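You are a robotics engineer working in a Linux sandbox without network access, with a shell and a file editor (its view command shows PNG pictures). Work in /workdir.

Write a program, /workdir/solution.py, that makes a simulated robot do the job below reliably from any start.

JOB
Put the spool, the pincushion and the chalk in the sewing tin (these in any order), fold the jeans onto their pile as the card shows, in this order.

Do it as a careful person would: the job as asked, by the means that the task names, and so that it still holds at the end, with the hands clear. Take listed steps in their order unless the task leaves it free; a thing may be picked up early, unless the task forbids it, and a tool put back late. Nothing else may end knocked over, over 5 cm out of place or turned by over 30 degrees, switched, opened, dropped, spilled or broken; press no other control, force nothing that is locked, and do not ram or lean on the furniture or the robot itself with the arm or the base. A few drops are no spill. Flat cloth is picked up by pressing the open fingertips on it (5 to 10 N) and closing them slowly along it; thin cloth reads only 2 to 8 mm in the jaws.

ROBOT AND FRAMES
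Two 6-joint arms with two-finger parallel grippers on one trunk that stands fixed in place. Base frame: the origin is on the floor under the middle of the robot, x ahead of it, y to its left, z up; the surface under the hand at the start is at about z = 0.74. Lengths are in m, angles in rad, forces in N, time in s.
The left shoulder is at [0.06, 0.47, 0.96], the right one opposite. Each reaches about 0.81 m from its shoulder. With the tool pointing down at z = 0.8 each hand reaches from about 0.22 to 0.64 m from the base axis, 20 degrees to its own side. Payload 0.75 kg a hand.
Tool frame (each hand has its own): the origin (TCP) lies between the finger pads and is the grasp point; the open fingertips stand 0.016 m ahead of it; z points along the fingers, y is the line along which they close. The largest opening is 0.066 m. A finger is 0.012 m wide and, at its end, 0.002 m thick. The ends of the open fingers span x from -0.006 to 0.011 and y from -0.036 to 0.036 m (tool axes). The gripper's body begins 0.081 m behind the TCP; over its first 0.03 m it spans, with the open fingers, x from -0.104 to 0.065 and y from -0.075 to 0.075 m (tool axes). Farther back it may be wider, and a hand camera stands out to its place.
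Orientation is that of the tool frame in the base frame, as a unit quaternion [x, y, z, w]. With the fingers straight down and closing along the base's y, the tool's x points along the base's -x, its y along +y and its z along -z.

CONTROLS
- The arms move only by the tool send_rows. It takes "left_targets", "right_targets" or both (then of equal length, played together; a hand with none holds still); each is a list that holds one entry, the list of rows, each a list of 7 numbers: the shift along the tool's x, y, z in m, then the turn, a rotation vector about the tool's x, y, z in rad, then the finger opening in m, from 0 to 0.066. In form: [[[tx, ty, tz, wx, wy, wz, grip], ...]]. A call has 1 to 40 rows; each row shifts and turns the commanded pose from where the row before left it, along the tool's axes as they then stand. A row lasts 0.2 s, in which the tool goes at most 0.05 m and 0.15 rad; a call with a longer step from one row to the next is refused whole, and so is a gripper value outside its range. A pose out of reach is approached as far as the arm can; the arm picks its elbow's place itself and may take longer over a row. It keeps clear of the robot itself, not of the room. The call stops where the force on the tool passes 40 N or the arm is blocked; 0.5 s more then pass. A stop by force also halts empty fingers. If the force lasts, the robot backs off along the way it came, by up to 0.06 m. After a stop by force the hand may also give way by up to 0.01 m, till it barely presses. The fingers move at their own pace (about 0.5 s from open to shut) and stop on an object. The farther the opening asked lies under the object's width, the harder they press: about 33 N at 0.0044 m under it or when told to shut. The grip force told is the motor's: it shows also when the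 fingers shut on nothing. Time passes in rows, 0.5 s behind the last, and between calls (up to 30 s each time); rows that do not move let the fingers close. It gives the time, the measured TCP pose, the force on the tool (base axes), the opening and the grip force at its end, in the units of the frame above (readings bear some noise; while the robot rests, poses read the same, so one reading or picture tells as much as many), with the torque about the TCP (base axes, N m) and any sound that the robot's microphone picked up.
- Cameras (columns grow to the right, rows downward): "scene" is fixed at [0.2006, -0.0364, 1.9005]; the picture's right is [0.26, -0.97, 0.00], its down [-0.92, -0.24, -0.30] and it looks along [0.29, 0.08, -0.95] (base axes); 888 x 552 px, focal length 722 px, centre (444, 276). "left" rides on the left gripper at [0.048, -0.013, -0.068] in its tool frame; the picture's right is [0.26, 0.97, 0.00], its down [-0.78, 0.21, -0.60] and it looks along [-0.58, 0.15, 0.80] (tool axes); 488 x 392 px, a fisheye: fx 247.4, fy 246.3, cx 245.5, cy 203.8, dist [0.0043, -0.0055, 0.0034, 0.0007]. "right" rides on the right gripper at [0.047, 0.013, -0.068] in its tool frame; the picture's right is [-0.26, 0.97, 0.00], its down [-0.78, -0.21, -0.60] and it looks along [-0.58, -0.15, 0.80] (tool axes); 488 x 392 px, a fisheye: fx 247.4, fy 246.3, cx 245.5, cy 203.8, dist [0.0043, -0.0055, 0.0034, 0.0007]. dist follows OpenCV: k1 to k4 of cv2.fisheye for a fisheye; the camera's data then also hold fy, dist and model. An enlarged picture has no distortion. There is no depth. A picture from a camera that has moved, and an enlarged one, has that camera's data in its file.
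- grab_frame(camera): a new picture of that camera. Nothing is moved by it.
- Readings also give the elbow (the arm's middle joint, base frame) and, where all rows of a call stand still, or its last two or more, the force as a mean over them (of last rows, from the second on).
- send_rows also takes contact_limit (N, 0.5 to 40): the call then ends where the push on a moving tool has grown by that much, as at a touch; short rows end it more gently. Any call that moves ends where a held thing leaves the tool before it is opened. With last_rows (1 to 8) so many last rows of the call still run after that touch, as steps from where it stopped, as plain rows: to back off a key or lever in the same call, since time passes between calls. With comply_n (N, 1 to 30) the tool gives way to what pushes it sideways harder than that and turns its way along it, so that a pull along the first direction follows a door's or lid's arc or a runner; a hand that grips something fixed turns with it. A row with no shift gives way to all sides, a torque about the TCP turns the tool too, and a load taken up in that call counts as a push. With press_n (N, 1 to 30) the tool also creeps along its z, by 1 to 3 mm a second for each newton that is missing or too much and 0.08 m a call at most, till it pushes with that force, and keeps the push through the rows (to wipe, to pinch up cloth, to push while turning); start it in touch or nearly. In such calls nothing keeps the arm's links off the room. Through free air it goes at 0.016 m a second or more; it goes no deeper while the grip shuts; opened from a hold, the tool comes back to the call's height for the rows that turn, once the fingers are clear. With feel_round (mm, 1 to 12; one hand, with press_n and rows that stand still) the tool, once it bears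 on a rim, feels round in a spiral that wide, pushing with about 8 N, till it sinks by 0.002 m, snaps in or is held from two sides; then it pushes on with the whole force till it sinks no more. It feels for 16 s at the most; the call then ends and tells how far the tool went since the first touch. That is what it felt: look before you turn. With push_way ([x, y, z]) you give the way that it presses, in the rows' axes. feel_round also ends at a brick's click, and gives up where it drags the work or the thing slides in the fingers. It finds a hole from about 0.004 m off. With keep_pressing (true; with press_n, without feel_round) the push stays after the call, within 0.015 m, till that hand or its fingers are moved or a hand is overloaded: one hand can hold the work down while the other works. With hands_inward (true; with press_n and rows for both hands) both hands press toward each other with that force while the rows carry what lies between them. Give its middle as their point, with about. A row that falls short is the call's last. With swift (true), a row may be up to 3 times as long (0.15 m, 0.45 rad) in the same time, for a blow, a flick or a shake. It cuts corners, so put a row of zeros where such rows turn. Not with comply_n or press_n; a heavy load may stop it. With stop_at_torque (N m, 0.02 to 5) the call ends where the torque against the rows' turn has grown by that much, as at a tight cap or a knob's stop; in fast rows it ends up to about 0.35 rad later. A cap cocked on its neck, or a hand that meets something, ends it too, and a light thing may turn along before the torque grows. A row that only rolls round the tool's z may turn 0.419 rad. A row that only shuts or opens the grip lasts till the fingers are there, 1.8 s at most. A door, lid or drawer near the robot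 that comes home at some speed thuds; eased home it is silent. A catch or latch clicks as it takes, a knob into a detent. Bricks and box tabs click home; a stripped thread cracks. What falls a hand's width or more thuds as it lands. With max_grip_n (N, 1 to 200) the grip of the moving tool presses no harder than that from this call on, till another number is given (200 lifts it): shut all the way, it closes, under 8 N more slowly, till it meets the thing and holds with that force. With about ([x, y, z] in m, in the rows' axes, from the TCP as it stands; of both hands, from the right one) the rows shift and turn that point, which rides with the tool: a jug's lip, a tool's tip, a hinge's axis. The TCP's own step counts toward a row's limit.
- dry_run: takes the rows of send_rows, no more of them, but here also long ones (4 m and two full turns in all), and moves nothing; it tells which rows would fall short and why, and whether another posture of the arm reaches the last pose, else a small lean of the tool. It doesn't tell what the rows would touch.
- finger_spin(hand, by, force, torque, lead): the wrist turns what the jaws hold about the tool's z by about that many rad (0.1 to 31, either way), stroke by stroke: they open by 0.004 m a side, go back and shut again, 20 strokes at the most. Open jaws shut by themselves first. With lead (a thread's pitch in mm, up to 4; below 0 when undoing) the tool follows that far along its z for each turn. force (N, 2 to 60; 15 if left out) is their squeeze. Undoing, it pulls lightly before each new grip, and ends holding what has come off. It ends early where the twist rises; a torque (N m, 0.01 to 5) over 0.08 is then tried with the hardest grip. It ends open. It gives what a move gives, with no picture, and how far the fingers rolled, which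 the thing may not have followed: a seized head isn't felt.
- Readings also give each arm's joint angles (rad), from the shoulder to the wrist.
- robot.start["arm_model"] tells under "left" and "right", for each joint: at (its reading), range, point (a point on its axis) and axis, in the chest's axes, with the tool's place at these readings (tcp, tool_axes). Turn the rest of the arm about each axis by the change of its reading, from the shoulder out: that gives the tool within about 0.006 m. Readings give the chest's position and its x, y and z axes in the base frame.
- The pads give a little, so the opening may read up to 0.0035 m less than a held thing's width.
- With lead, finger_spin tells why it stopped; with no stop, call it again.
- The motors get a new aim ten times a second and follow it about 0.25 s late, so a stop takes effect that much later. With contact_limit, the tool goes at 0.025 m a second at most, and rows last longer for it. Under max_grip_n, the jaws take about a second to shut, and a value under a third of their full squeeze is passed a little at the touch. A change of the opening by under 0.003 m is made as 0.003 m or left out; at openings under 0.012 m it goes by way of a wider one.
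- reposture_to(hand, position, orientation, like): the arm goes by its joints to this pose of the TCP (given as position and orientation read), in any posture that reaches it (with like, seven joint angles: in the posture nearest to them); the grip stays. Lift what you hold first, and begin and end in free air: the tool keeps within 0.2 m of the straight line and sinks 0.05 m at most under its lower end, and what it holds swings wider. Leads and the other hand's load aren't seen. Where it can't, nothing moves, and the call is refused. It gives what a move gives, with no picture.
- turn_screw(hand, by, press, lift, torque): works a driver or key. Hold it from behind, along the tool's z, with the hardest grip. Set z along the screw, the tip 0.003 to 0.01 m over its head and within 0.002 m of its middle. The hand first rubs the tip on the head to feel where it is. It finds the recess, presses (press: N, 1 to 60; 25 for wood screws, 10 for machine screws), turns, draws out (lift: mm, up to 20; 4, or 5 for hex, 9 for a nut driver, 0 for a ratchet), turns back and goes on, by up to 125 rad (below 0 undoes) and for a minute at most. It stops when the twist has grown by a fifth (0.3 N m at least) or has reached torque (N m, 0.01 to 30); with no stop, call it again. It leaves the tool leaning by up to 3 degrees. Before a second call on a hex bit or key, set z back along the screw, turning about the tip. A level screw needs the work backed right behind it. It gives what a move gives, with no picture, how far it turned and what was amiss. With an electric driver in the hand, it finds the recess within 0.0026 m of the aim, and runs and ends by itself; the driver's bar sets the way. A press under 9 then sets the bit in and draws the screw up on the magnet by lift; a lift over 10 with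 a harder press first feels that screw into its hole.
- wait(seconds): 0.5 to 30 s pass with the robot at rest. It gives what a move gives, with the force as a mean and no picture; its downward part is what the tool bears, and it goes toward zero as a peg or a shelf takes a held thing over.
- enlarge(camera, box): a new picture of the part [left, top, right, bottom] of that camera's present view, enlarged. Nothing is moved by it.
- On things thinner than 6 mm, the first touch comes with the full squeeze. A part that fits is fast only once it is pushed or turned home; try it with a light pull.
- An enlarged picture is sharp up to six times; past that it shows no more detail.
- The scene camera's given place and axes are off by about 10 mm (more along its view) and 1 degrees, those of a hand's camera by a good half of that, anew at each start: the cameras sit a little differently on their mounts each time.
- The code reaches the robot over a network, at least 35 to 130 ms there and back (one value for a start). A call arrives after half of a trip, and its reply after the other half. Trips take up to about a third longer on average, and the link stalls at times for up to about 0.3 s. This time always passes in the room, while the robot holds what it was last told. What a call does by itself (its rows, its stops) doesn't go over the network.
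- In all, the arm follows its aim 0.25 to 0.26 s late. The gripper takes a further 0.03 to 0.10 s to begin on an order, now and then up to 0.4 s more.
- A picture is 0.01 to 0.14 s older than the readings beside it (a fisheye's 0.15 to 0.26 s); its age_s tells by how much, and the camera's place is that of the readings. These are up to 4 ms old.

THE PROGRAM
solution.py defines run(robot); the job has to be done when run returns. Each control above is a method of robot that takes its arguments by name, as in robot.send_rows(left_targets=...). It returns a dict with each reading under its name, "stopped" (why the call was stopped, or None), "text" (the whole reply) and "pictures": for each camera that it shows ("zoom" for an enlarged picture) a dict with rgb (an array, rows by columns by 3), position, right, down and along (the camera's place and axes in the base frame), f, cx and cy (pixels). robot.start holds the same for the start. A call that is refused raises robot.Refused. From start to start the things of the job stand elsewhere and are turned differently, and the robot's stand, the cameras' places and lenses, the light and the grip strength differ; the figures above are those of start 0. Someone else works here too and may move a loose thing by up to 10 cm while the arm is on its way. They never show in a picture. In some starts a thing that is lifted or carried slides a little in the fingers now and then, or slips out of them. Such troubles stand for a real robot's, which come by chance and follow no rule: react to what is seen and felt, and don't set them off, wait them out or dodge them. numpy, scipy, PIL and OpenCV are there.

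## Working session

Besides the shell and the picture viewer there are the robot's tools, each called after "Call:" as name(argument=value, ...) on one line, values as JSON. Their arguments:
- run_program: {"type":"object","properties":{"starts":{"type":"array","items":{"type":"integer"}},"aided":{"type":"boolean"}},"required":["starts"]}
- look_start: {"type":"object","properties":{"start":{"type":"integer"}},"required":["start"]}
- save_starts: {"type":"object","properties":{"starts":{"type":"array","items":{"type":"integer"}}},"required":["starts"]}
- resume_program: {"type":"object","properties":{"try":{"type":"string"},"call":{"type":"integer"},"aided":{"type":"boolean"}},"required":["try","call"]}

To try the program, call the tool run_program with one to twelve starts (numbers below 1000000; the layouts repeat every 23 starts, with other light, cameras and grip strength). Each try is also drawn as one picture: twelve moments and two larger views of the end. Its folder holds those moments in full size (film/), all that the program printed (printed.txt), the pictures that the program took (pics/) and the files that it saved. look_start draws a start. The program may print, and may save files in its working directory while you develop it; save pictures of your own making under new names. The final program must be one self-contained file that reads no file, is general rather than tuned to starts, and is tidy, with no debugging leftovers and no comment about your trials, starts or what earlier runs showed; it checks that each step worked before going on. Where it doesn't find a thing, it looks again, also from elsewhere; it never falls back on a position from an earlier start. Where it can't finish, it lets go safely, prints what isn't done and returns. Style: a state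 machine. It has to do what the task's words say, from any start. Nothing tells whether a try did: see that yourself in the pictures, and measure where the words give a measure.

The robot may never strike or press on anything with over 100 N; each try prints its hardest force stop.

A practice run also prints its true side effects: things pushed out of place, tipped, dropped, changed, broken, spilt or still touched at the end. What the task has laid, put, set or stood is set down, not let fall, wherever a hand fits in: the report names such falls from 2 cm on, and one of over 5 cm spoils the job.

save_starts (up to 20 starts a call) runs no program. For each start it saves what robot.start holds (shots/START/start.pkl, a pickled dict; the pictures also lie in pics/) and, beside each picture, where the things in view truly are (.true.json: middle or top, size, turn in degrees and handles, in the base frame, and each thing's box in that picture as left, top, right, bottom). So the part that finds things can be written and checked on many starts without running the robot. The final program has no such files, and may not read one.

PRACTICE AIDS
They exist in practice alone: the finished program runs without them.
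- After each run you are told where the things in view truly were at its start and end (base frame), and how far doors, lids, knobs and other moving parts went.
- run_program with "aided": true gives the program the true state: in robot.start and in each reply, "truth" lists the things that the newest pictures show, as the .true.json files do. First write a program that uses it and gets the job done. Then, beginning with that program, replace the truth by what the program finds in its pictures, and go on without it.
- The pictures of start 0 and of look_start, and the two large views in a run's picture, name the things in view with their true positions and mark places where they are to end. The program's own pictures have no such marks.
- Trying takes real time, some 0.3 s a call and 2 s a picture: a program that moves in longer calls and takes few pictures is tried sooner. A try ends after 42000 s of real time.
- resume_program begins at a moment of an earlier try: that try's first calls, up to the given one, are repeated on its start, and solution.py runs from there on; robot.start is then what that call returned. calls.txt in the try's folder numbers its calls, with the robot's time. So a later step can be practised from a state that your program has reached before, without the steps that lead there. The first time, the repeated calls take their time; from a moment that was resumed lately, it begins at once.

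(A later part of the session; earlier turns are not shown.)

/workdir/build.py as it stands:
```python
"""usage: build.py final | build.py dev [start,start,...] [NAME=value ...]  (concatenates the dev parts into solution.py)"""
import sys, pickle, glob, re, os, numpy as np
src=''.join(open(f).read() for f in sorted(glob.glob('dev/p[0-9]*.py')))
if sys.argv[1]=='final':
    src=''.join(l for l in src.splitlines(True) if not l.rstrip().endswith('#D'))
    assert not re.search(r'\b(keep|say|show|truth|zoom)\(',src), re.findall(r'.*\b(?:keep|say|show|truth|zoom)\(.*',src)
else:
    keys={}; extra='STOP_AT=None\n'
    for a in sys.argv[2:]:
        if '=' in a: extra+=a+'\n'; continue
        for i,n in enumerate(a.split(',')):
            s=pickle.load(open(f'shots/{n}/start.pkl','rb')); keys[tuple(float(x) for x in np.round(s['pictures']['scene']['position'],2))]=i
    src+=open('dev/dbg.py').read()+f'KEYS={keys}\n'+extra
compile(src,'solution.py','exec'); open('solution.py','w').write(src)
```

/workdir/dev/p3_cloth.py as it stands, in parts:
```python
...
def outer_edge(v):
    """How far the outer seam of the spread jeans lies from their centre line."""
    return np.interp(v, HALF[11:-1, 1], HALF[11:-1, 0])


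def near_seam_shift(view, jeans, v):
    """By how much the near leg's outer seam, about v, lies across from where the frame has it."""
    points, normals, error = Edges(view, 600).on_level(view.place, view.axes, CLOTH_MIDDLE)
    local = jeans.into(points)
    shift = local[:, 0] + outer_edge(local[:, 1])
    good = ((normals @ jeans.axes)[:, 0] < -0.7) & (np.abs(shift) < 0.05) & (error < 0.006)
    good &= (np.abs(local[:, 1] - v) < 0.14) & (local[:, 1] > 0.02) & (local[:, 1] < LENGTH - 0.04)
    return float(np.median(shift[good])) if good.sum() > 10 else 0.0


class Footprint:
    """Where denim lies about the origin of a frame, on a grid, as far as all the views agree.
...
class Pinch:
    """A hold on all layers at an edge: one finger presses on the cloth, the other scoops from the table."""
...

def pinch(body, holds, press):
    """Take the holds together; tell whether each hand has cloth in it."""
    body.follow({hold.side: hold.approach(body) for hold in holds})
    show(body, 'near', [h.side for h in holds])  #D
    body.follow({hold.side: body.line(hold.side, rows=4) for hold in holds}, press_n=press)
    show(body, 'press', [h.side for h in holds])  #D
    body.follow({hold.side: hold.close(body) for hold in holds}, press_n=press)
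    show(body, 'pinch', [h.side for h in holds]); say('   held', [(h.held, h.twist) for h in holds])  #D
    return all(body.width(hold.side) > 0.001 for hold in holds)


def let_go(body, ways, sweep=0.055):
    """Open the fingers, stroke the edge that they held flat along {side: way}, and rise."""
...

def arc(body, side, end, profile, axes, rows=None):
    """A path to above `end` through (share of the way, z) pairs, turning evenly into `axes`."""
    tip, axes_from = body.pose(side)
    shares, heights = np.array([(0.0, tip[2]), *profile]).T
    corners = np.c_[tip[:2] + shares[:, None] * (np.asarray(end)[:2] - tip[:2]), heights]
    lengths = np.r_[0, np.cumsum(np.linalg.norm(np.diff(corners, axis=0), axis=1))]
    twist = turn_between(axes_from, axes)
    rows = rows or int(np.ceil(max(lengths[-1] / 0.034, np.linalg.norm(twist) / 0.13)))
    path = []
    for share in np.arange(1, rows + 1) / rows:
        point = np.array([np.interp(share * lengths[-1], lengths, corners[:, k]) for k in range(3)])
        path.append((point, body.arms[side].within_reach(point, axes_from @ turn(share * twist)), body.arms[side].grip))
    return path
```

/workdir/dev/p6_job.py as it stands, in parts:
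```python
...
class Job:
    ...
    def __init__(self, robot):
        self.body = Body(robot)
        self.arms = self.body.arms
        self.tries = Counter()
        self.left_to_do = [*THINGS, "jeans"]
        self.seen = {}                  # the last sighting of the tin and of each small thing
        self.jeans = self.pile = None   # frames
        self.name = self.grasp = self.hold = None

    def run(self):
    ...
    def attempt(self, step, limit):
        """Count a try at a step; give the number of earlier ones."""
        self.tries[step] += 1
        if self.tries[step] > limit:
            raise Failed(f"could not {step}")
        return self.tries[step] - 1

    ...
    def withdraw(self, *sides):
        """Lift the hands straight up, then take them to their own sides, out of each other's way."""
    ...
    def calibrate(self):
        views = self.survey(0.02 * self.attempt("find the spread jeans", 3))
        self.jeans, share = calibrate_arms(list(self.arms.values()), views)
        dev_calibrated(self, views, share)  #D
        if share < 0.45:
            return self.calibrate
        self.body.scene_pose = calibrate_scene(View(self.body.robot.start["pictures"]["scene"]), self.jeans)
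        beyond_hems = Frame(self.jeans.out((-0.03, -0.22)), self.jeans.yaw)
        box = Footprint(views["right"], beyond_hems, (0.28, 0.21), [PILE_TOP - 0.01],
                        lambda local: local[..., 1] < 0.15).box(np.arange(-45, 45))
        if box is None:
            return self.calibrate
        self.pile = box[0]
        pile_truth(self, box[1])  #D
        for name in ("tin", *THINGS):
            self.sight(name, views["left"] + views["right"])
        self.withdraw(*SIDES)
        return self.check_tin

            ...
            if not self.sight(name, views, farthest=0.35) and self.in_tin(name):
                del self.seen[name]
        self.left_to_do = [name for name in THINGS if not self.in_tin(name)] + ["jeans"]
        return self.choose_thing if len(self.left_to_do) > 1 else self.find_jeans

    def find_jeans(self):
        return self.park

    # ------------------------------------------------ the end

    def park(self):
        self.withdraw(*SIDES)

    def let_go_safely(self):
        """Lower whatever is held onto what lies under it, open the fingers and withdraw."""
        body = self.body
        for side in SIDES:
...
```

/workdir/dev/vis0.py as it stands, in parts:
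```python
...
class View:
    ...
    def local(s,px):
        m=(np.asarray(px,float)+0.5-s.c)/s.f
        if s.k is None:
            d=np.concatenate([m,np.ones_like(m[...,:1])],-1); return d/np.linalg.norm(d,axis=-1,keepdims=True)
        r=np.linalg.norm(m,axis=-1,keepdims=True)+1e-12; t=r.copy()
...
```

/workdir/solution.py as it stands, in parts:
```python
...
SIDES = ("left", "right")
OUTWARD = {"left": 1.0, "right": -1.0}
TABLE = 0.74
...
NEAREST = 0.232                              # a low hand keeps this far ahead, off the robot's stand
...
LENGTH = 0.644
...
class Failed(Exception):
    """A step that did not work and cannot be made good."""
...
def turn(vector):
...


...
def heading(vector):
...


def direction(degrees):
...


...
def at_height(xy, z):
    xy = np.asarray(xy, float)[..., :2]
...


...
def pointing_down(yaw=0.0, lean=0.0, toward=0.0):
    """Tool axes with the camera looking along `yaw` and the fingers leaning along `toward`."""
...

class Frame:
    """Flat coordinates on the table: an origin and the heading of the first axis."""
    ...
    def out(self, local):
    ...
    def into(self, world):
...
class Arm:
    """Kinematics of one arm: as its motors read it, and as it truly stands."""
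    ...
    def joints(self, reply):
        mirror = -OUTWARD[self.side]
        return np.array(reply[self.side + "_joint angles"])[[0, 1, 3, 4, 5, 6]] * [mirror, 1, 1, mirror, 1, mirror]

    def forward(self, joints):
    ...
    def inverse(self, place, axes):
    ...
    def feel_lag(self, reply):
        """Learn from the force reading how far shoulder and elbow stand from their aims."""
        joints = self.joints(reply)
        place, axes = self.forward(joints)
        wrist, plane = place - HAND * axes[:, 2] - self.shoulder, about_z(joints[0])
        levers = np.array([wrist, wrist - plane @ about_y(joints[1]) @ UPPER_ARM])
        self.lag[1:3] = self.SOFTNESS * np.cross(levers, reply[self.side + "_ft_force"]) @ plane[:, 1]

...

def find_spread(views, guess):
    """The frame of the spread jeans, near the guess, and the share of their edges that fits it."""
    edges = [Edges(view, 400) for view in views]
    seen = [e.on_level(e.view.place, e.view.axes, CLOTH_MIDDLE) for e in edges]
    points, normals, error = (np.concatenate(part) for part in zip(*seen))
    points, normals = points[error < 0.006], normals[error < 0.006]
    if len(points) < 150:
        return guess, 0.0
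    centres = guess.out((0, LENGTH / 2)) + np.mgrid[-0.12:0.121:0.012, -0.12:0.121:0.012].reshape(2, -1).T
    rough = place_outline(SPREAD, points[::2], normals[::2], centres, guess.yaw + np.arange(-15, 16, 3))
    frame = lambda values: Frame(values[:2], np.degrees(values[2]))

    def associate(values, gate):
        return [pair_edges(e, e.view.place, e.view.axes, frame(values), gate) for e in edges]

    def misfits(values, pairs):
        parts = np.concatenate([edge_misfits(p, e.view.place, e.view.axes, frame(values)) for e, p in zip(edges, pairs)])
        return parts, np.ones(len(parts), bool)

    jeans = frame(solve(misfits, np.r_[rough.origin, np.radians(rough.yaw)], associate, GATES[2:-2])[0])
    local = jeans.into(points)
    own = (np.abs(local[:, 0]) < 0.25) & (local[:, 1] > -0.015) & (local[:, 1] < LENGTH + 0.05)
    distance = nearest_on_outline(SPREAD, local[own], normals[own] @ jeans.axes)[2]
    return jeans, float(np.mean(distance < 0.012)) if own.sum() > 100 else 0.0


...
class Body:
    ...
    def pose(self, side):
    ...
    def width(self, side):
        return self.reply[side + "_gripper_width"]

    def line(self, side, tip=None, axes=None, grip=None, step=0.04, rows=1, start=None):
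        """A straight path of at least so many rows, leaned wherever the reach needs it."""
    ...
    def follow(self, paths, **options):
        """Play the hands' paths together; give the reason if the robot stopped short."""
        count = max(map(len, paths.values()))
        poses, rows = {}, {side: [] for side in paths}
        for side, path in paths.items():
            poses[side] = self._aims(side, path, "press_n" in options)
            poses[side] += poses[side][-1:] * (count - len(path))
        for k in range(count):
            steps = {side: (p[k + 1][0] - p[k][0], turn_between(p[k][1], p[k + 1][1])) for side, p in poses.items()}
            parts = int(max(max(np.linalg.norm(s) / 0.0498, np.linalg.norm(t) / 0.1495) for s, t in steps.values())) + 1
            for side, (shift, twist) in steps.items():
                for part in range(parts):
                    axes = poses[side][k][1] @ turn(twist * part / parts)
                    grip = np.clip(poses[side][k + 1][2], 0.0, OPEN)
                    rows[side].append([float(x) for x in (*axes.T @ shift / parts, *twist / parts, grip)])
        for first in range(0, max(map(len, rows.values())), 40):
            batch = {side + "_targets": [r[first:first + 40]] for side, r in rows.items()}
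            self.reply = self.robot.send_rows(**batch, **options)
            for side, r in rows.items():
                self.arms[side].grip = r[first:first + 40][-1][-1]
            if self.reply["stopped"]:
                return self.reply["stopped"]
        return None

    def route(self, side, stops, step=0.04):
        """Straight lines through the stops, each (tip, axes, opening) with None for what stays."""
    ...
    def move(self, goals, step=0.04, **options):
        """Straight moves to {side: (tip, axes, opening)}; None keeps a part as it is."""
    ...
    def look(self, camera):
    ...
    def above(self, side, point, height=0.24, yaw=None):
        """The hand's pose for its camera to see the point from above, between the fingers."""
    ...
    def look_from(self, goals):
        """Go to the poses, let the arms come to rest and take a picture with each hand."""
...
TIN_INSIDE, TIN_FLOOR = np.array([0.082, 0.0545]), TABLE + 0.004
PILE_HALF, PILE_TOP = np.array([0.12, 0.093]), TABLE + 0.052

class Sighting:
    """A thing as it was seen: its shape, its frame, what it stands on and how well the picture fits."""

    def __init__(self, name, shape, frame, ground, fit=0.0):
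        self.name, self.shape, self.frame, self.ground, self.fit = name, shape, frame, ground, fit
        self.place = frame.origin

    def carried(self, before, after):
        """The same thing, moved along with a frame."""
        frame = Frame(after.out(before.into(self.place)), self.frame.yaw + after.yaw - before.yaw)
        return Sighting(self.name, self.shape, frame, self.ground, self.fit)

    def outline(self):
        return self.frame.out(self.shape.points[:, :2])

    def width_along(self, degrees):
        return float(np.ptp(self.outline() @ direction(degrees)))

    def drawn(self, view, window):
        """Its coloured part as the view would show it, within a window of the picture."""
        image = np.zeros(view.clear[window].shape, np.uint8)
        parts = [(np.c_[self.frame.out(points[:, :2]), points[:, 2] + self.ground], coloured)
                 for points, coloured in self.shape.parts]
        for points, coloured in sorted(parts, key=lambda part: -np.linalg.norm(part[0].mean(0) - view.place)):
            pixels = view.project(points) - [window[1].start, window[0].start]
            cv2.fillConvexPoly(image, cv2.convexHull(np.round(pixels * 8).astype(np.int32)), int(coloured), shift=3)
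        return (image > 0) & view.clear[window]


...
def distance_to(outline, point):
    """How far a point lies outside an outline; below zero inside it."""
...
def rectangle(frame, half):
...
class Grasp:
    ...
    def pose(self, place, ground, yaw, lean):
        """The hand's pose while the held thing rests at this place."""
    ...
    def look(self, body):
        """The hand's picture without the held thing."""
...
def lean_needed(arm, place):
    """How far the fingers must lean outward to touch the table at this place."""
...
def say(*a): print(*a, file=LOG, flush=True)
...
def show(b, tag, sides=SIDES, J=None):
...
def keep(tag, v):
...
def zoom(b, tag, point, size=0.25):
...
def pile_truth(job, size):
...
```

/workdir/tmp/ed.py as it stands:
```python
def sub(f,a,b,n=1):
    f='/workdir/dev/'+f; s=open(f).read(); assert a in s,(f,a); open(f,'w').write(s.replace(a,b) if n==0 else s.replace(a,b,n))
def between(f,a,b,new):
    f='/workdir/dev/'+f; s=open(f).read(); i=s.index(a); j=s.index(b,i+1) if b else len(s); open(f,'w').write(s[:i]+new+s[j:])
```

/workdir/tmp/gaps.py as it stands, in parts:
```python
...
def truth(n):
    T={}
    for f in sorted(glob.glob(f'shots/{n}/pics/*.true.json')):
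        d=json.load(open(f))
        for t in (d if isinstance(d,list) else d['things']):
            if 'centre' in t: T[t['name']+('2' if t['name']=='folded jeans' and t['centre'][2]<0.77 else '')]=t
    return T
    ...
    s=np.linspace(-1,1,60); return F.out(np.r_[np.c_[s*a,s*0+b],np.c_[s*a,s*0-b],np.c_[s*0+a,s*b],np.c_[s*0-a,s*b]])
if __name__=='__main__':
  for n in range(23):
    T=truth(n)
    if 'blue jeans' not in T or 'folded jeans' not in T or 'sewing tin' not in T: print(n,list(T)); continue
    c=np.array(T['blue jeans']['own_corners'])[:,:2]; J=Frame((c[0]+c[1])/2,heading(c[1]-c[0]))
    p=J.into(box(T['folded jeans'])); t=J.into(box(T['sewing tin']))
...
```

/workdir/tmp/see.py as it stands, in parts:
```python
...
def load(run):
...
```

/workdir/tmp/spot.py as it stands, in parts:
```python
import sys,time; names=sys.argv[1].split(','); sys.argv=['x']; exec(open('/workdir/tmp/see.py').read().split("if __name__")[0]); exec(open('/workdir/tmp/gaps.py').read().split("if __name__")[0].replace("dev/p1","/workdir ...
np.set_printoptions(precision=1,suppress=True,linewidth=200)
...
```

```bash
cd /workdir && python3 - <<'E'
exec(open('/workdir/tmp/ed.py').read())
sub('p3_cloth.py','''def arc(body''','''def put_back(body, holds):
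    """Lay what the fingers hold where they took it, and let go."""
    body.move({hold.side: (at_height(hold.held, TABLE + 0.008 + hold.thickness), hold.axes) for hold in holds}, step=0.025)
    let_go(body, {hold.side: -hold.way for hold in holds}, 0.035)


def arc(body''')
sub('p3_cloth.py','''    return all(body.width(hold.side) > 0.001 for hold in holds)
''','''    return has_cloth(body, holds)
''')
sub('p3_cloth.py','''def pinch(body''','''def has_cloth(body, holds):
    return all(body.width(hold.side) > 0.001 for hold in holds)


def pinch(body''')
sub('p3_cloth.py','''for hold in holds}, press_n=press)
    show(body, 'press\'''','''for hold in holds}, press_n=press, max_grip_n=200)
    show(body, 'press\'''')
sub('p6_job.py','''        self.name = self.grasp = self.hold = None
''','''        self.name = self.grasp = None   # the small thing in hand
        self.ends = None                # of the folded jeans: the one at the right, the one at the left
        self.bundle = self.size = self.hold = None
''')
between('p6_job.py','    def find_jeans(self):','    # ------------------------------------------------ the end','''    # ------------------------------------------------ folding

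    def look_down(self, places, height=0.24, yaw=None):
        """A picture from above {side: place} with each of these hands."""
        yaw = self.jeans.yaw if yaw is None else yaw
        return self.body.look_from({side: self.body.above(side, place, height, yaw) for side, place in places.items()})

    def find_jeans(self):
        """See where the spread jeans lie now."""
        height = 0.26 + 0.02 * self.attempt("find the jeans spread out", 5)
        views = []
        for u in (-0.06, 0.08):
            views += self.look_down({"left": self.jeans.out((u, 0.55)), "right": self.jeans.out((u, 0.1))}, height).values()
        jeans, share = find_spread(views, self.jeans)
        say('   spread', self.jeans.into(jeans.origin), round(jeans.yaw - self.jeans.yaw, 1), round(share, 2)); [keep('spread', v) for v in views]  #D
        if share < 0.6:
            return self.find_jeans
        self.jeans = jeans
        return self.fold_legs

    def fold_legs(self):
        """Take the far leg at hip and hem and lay it on the near one."""
        body, jeans = self.body, self.jeans
        press = 6 + 2 * self.attempt("lay one leg on the other", 3)
        holds = [Pinch(self.arms["left"], jeans.out((outer_edge(0.55), 0.55)), jeans.yaw + 195, 90, 0.028, 3, 0.008),
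                 Pinch(self.arms["right"], jeans.out((outer_edge(0.03), 0.03)), jeans.yaw + 180, -90, 0.025, 3, 0.008)]
        if pinch(body, holds, press):
            body.follow({hold.side: self.raise_leg(hold) for hold in holds})
        show(body, 'Lapex'); truth(body, 'Lapex', jeans)  #D
        if not has_cloth(body, holds):
            put_back(body, holds)
            return self.find_jeans
        body.follow({hold.side: self.lower_leg(hold) for hold in holds})
        show(body, 'Ldown', J=jeans)  #D
        let_go(body, {side: direction(jeans.yaw + 180) for side in SIDES})
        self.ends = jeans.out((-0.135, 0.0)), jeans.out((-0.063, LENGTH))
        return self.find_ends

    def raise_leg(self, hold):
        """The path from the far leg's outer seam to above the jeans' centre line."""
        u, v = self.jeans.into(hold.held)
        top = 0.75 if hold.side == "left" else 0.62
        profile = [(share, TABLE + 0.008 + rise * u) for share, rise in ((0.2, 0.38), (0.55, top), (1, top))]
        axes = pointing_down(self.jeans.yaw - 90 * OUTWARD[hold.side])
        path = arc(self.body, hold.side, self.jeans.out((0.03 * u, v)), profile, axes, rows=6)
        return path + path[-1:]

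    def lower_leg(self, hold):
        """The path on to the near leg's outer seam, where the hand's camera now sees it."""
        u, v = self.jeans.into(hold.held)
        at_hip = hold.side == "left"
        view = self.body.look(hold.side)
        shift = near_seam_shift(view, self.jeans, v)
        end = self.jeans.out((shift - u + (0.004 if at_hip else -0.010), v + (0.003 if at_hip else -0.003)))
        end[0] = max(end[0], NEAREST)
        keep('Lapex' + hold.side[0], view); say('   shift', hold.side, round(shift, 4), 'held', u, v, 'aim', self.jeans.into(end))  #D
        twist = 15 * at_hip + hold.twist * np.clip((end[0] - NEAREST - 0.008) / 0.04, 0, 1)
        profile = [(0.4, TABLE + 0.008 + (0.55 if at_hip else 0.44) * u), (0.75, TABLE + 0.008 + 0.28 * u), (1, TABLE + 0.02)]
        return arc(self.body, hold.side, end, profile, pointing_down(self.jeans.yaw - 90 * OUTWARD[hold.side] - twist), rows=6)

    def see_end(self, view, place, outward):
        """The middle of the end of the folded jeans near this place, and whether that is sure.

        If it isn't, the place given is the one to look at next.
        """
        frame = Frame(place, outward)
        end = Footprint([view], frame, (0.09, 0.13), [TABLE + 0.01], lambda local: local[..., 0] < -0.02).end()
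        keep('end', view); say('   end', outward > 0, 'expected', place, 'found', end and (frame.into(end[0]), round(end[1] - outward, 1), round(end[2], 3)))  #D
        if end is None:
            return frame.out((-0.08, 0.0)), False
        return end[0], abs(frame.into(end[0])[0]) < 0.07

    def find_ends(self):
        """See where the two ends of the folded jeans lie; their distance tells what to do next."""
        self.attempt("see both ends of the jeans", 16)
        views = self.look_down({"right": self.ends[0], "left": self.ends[1]})
        (right, right_sure), (left, left_sure) = (self.see_end(views[side], place, self.jeans.yaw + 90 * OUTWARD[side])
                                                  for side, place in zip(("right", "left"), self.ends))
        self.ends = right, left
        length = (left - right) @ self.jeans.axes[:, 1]
        say('   length', round(length, 3)); zoom(self.body, 'ends', at_height((left + right) / 2, 0.76), 0.1 + length * 0.45); truth(self.body, 'ends', self.jeans)  #D
        if not (right_sure and left_sure):
            return self.find_ends
        if length > 0.56:
            return self.fold_hems
        if length > 0.38:
            return self.fold_waist
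        raise Failed("the jeans do not lie as they were folded")

    def room_at_waist(self, waist):
        return distance_to(rectangle(self.seen["tin"].frame, TIN_INSIDE + 0.003), waist)

    def pull_for_reach(self, side, place, way):
        """How far the jeans must be drawn along `way` for this hand to reach a place on them nearly upright."""
        pulls = np.arange(0.0, 0.16, 0.005)
        return next((pull for pull in pulls if lean_needed(self.arms[side], place + pull * way) <= 10), pulls[-1])

    def fold_hems(self):
        """Fold the hems over to the middle. On the way, draw the jeans off the tin and into reach."""
        body, (hem, waist) = self.body, self.ends
        earlier = self.attempt("fold the hems over", 4)
        strip = Frame(waist, heading(waist - hem) - heading((0.072, LENGTH)))
        along = strip.axes[:, 1]
        tilt = np.interp(distance_to(rectangle(self.pile, PILE_HALF), hem), (0.045, 0.075), (8, 16))
        hold = Pinch(self.arms["right"], hem, strip.yaw + 90, -90, 0.038 + 0.002 * earlier, tilt, 0.012)
        if pinch(body, [hold], 10):
            body.move({"right": (at_height(hold.held + 0.01 * along, TABLE + 0.06),)}, step=0.03)
        show(body, 'Hlift', ['right'])  #D
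        if body.width("right") < (0.003 if earlier < 2 else 0.001):
            put_back(body, [hold])
            return self.find_ends
        landing = np.array([-0.05, -0.272 - (hold.held - hem) @ along])
        back = 0.0
        for _ in range(3):
            pull = max(0.066 - self.room_at_waist(strip.origin), self.pull_for_reach("right", strip.out(landing), -along))
            say('   pull', round(pull, 3), 'room', round(self.room_at_waist(strip.origin), 3))  #D
            if pull < 0.005 and back > 0:
                break
            back = min(0.09, back + max(pull, 0.0) + 0.006)
            body.follow({"right": body.line("right", at_height(hold.held - back * along, TABLE + 0.085), step=0.02),
                         "left": body.line("left", *body.above("left", strip.origin, yaw=strip.yaw))})
            strip = Frame(self.see_end(body.look("left"), strip.origin, strip.yaw + 90)[0], strip.yaw)
        body.move({"right": (at_height(hold.held + (0.068 - back) * along, TABLE + 0.12), pointing_down(strip.yaw))}, step=0.03)
        profile = [(0.3, TABLE + 0.125), (0.55, TABLE + 0.095), (0.8, TABLE + 0.055), (1, TABLE + 0.028)]
        body.follow({"right": arc(body, "right", strip.out(landing), profile, pointing_down(strip.yaw))})
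        show(body, 'Hdown', ['right'], strip); say('   aim', landing)  #D
        let_go(body, {"right": along})
        self.ends = strip.out((-0.057, -0.465)), strip.origin
        return self.find_ends

    def fold_waist(self):
        """Fold the waistband over until it is flush with the fold at the other end."""
        body, (fold, waist) = self.body, self.ends
        earlier = self.attempt("fold the waistband over", 4)
        strip = Frame(fold, heading(waist - fold) - heading((0.057, 0.468)))
        along = strip.axes[:, 1]
        tilt, depth = ((24, 0.040), (27, 0.036), (22, 0.044), (25, 0.040))[earlier]
        tilt = np.interp(self.room_at_waist(waist), (0.035, 0.06), (16, tilt))
        hold = Pinch(self.arms["left"], waist, strip.yaw - 90, 90, depth, tilt, 0.012)
        if pinch(body, [hold], 9):
            body.move({"left": (at_height(hold.held - 0.015 * along, TABLE + 0.07),)}, step=0.03)
        show(body, 'Wlift', ['left']); say('   room', self.room_at_waist(waist), 'tilt', tilt); keep('Wlift', body.look('left'))  #D
        if not (0.0035 < body.width("left") < 0.008 or earlier == 3 and has_cloth(body, [hold])):
            put_back(body, [hold])
            return self.find_ends
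        landing = np.array([0.05, (waist - hold.held) @ along - 0.02])
        pull = self.pull_for_reach("left", strip.out(landing), along)
        stops = [(at_height(hold.held + (pull - 0.025 if pull else -0.05) * along, TABLE + 0.125),),
                 (at_height(hold.held + (pull - 0.1 if pull else -0.125) * along, TABLE + 0.175), pointing_down(strip.yaw))]
        watch = body.line("right", *body.above("right", fold + (pull - 0.01) * along, yaw=strip.yaw))
        body.follow({"left": body.route("left", stops, step=0.03), "right": watch + watch[-1:]})
        strip = Frame(self.see_end(body.look("right"), fold + pull * along, strip.yaw - 90)[0], strip.yaw)
        show(body, 'Wtop', ['left']); say('   pull', pull); zoom(body, 'Wtop', at_height(strip.out((0, 0.2)), 0.78), 0.3)  #D
        profile = [(0.35, TABLE + 0.175), (0.6, TABLE + 0.125), (0.82, TABLE + 0.07), (1, TABLE + 0.037)]
        body.follow({"left": arc(body, "left", strip.out(landing), profile, pointing_down(strip.yaw)),
                     "right": body.line("right", at_height(strip.out((0.0, -0.3)), TABLE + 0.2), pointing_down())})
        show(body, 'Wdown', ['left'], strip); say('   aim', landing)  #D
        let_go(body, {"left": -along})
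        self.bundle = Frame(strip.out((0.025, 0.115)), strip.yaw - 90)
        return self.measure_bundle

    # ------------------------------------------------ onto the pile

    def measure_bundle(self):
        """Measure the folded jeans; their frame heads toward the waistband."""
        body, guess = self.body, self.bundle
        self.attempt("measure the folded jeans", 6)
        body.move({"left": body.above("left", guess.out((-0.125, 0.0)), yaw=guess.yaw + 90)})
        views = []
        for across in (0.105, -0.035):
            places = {"left": guess.out((-0.125, across)), "right": guess.out((0.125, across))}
            views += self.look_down(places, yaw=guess.yaw + 90).values()
        levels = TABLE + np.array([0.008, 0.02, 0.032])
        box = Footprint(views, guess, (0.2, 0.15), levels, lambda local: np.abs(local).max(-1) < 0.08).box()
        if box is None:
            raise Failed("the folded jeans are not where they were laid")
        self.bundle, self.size = box
        [keep('bundle', v) for v in views]; say('   bundle', guess.into(self.bundle.origin), round(self.bundle.yaw - guess.yaw, 1), self.size); truth(body, 'bundle', self.bundle)  #D
        if self.size[0] > 0.3:
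            self.ends = guess.out((0.115, -0.025)), guess.out((-0.35, 0.03))
            return self.find_ends
        if np.linalg.norm(self.bundle.origin - guess.origin) > 0.05:
            return self.measure_bundle
        self.withdraw("left")
        zoom(body, 'bundlez', at_height(self.bundle.origin, 0.76), 0.2)  #D
        return self.measure_pile

    def outline_at_pile(self, levels):
        """The denim at the pile's place, seen from above each of its corners."""
        aims = ((0.15, 0.09), (0.15, -0.09), (-0.05, -0.09), (-0.05, 0.09))
        views = [self.look_down({"right": self.pile.out(aim)}, 0.32, self.pile.yaw)["right"] for aim in aims]
        [keep('pile', v) for v in views]  #D
        return Footprint(views, self.pile, (0.24, 0.21), levels, lambda local: np.abs(local).max(-1) < 0.08)

    def measure_pile(self):
        self.attempt("measure the pile", 6)
        box = self.outline_at_pile([PILE_TOP - 0.03, PILE_TOP - 0.008]).box(np.arange(-30, 30, 0.5))
        if box is None:
            raise Failed("the pile is not where it was")
        moved = np.linalg.norm(box[0].origin - self.pile.origin)
        self.pile = box[0]
        pile_truth(self, box[1])  #D
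        return self.measure_pile if moved > 0.035 else self.take_bundle

    def take_bundle(self):
        """Pinch all layers at the waistband, and see how much of the bundle lies beyond the fingers."""
        body, bundle = self.body, self.bundle
        earlier = self.attempt("take up the folded jeans", 4)
        tilt, depth = ((33, 0.043), (26, 0.05), (38, 0.042), (30, 0.047))[earlier]
        hold = Pinch(self.arms["right"], bundle.out((self.size[0] / 2, -0.002)), bundle.yaw + 180, -90, depth, tilt, 0.03)
        pinch(body, [hold], 10)
        if body.width("right") < (0.0115 if earlier < 3 else 0.006):
            put_back(body, [hold])
            return self.measure_bundle
        tail = bundle.out((-self.size[0] / 2, 0.0))
        view = self.look_down({"left": tail}, yaw=bundle.yaw + 90)["left"]
        seen, sure = self.see_end(view, tail, bundle.yaw + 180)
        self.hold, self.place_in_bundle = hold, bundle.into(hold.held)
        say('   held in bundle', self.place_in_bundle, 'tip', bundle.into(body.pose('right')[0]), 'tail moved', bundle.into(seen) - bundle.into(tail))  #D
        self.withdraw("left")
        return self.lay_bundle

    def lay_bundle(self):
        """Lift the bundle till it hangs, and drape it over the pile from the near edge to the far one."""
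        body, hold, pile = self.body, self.hold, self.pile
        along, across = self.place_in_bundle + (0.010, 0.0)
        axes = pointing_down(pile.yaw + 90)
        lifting = [(at_height(hold.held + 0.03 * hold.way, TABLE + 0.1),),
                   (at_height(hold.held + 0.08 * hold.way, TABLE + 0.21), pointing_down(self.bundle.yaw + 90)),
                   (at_height(hold.held + 0.03 * hold.way, TABLE + 0.28),)]
        carrying = [(at_height(pile.out((-0.09, 0.15)), PILE_TOP + 0.248), axes),
                    (at_height(pile.out((along - 0.193, across + 0.014)), PILE_TOP + 0.23), axes)]
        body.follow({"right": body.route("right", lifting + carrying, step=0.035)})
        show(body, 'Bover', ['right'], pile); zoom(body, 'Bover', at_height(pile.origin, 0.9), 0.25); truth(body, 'Bover', pile)  #D
        draping = [(at_height(pile.out((along - back, across + side)), PILE_TOP + rise), axes) for back, side, rise in (
            (0.188, 0.014, 0.193), (0.158, 0.012, 0.183), (0.108, 0.006, 0.158), (0.058, 0.0, 0.113), (0.023, -0.004, 0.068),
            (0.0, -0.006, 0.026))]
        body.follow({"right": body.route("right", draping, step=0.03)})
        show(body, 'Bdown', ['right'], pile); say('   aim', along, across)  #D
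        let_go(body, {"right": pile.axes[:, 0]}, 0.07)
        return self.check_pile

    def check_pile(self):
        footprint = self.outline_at_pile(PILE_TOP + np.array([0.008, 0.023, 0.038]))
        frame, size = footprint.box([0])
        say('   final box', self.pile.into(frame.origin), size)  #D
        self.body.move({'right': ([0.45, -0.12, 0.97], pointing_down(0))}); zoom(self.body, 'finalz', at_height(self.pile.origin, 0.8), 0.2); truth(self.body, 'final', self.pile)  #D
        self.left_to_do.remove("jeans")
        return self.park

''')
E
python3 build.py dev
cat > tmp/mock.py <<'E'
"""mock.py starts : kinematic smoke test of the cloth states of solution.py (no cloth, no vision)"""
import sys,pickle,json,glob,os
os.chdir('/workdir'); exec(open('tmp/gaps.py').read().split("if __name__")[0]); TRUTH={int(n):{**truth(int(n)+23),**truth(n)} for n in sys.argv[1].split(',')}
os.makedirs('/tmp/mock',exist_ok=True); os.chdir('/tmp/mock')
G={}; exec(open('/workdir/solution.py').read(),G); globals().update({k:G[k] for k in ('np','Arm','turn','SIDES','Frame','View','heading')})
class Fake:
    class Refused(Exception): pass
    def __init__(s,n):
        s.start=pickle.load(open(f'/workdir/shots/{n}/start.pkl','rb')); s.r=dict(s.start); s.arms={h:Arm(h,s.start) for h in SIDES}
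        s.pose={h:a.forward(a.joints(s.start)) for h,a in s.arms.items()}; s.t=0; s.r['text']=''; s.r['stopped']=None; s.thick=0.005
    def send_rows(s,**kw):
        s.r=dict(s.r)
        for h in SIDES:
            if h+'_targets' not in kw: continue
            rows=kw[h+'_targets'][0]; assert len(rows)<=40; p,R=s.pose[h]
            for r in rows:
                assert np.linalg.norm(r[:3])<=0.05 and np.linalg.norm(r[3:6])<=0.15 and 0<=r[6]<=0.066,r
                p=p+R@r[:3]; R=R@turn(r[3:6]); q=s.arms[h].inverse(p,R)
                if np.linalg.norm(s.arms[h].forward(q)[0]-p)>0.003 or q[4]>2.2 or abs(q[5])>3.1 or abs(q[3])>3.1: print('  bad pose',h,np.round(p,3),np.round(q,2))
            s.pose[h]=p,R; m=-G['OUTWARD'][h]; q=q*[m,1,1,m,1,m]; s.r[h+'_joint angles']=[q[0],q[1],0,*q[2:]]; s.r[h+'_gripper_width']=max(s.thick,rows[-1][6]); s.r[h+'_ft_force']=[0,0,0]
        s.t+=0.5+0.2*len(rows); s.r['clock']=s.t
        return s.r
    def grab_frame(s,camera): return s.r
    def enlarge(s,camera,box): return dict(s.r,pictures={'zoom':s.start['pictures']['scene']})
Job=G['Job']
for n,T in TRUTH.items():
    f=Fake(n); c=np.array(T['blue jeans']['own_corners'])[:,:2]; P=T.get('folded jeans',dict(centre=[0.41,-0.48],yaw=-90)); tin=T['sewing tin']
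    def cal(job):
        job.jeans=Frame((c[0]+c[1])/2,heading(c[1]-c[0])); job.pile=Frame(P['centre'],P['yaw']+90); job.left_to_do=['jeans']
        job.seen['tin']=G['Sighting']('tin',G['SHAPES']['tin'][0],Frame(tin['centre'],tin['yaw']+90),0.74); job.withdraw(*SIDES); return job.find_jeans
    Job.calibrate=cal; G['find_spread']=lambda v,g:(g,1.0); G['near_seam_shift']=lambda *a:0.0
    G['Footprint'].end=lambda s:(s.frame.origin,s.frame.yaw,0.12)
    def box(s,*a): f.thick=0.014; return s.frame,np.array([0.235,0.18])
    G['Footprint'].box=box
    G['run'](f); L=open('log.txt').read(); print(n,'time',round(f.t),L[L.index('Traceback'):][:1500] if 'Traceback' in L else 'ok'); G['LOG']=open('log.txt','w')
E
python3 tmp/mock.py 16,18,7,9,22
```

```text
16 time 104 ok
18 time 105 ok
7 time 105 ok
9 time 104 ok
22 time 105 ok
```

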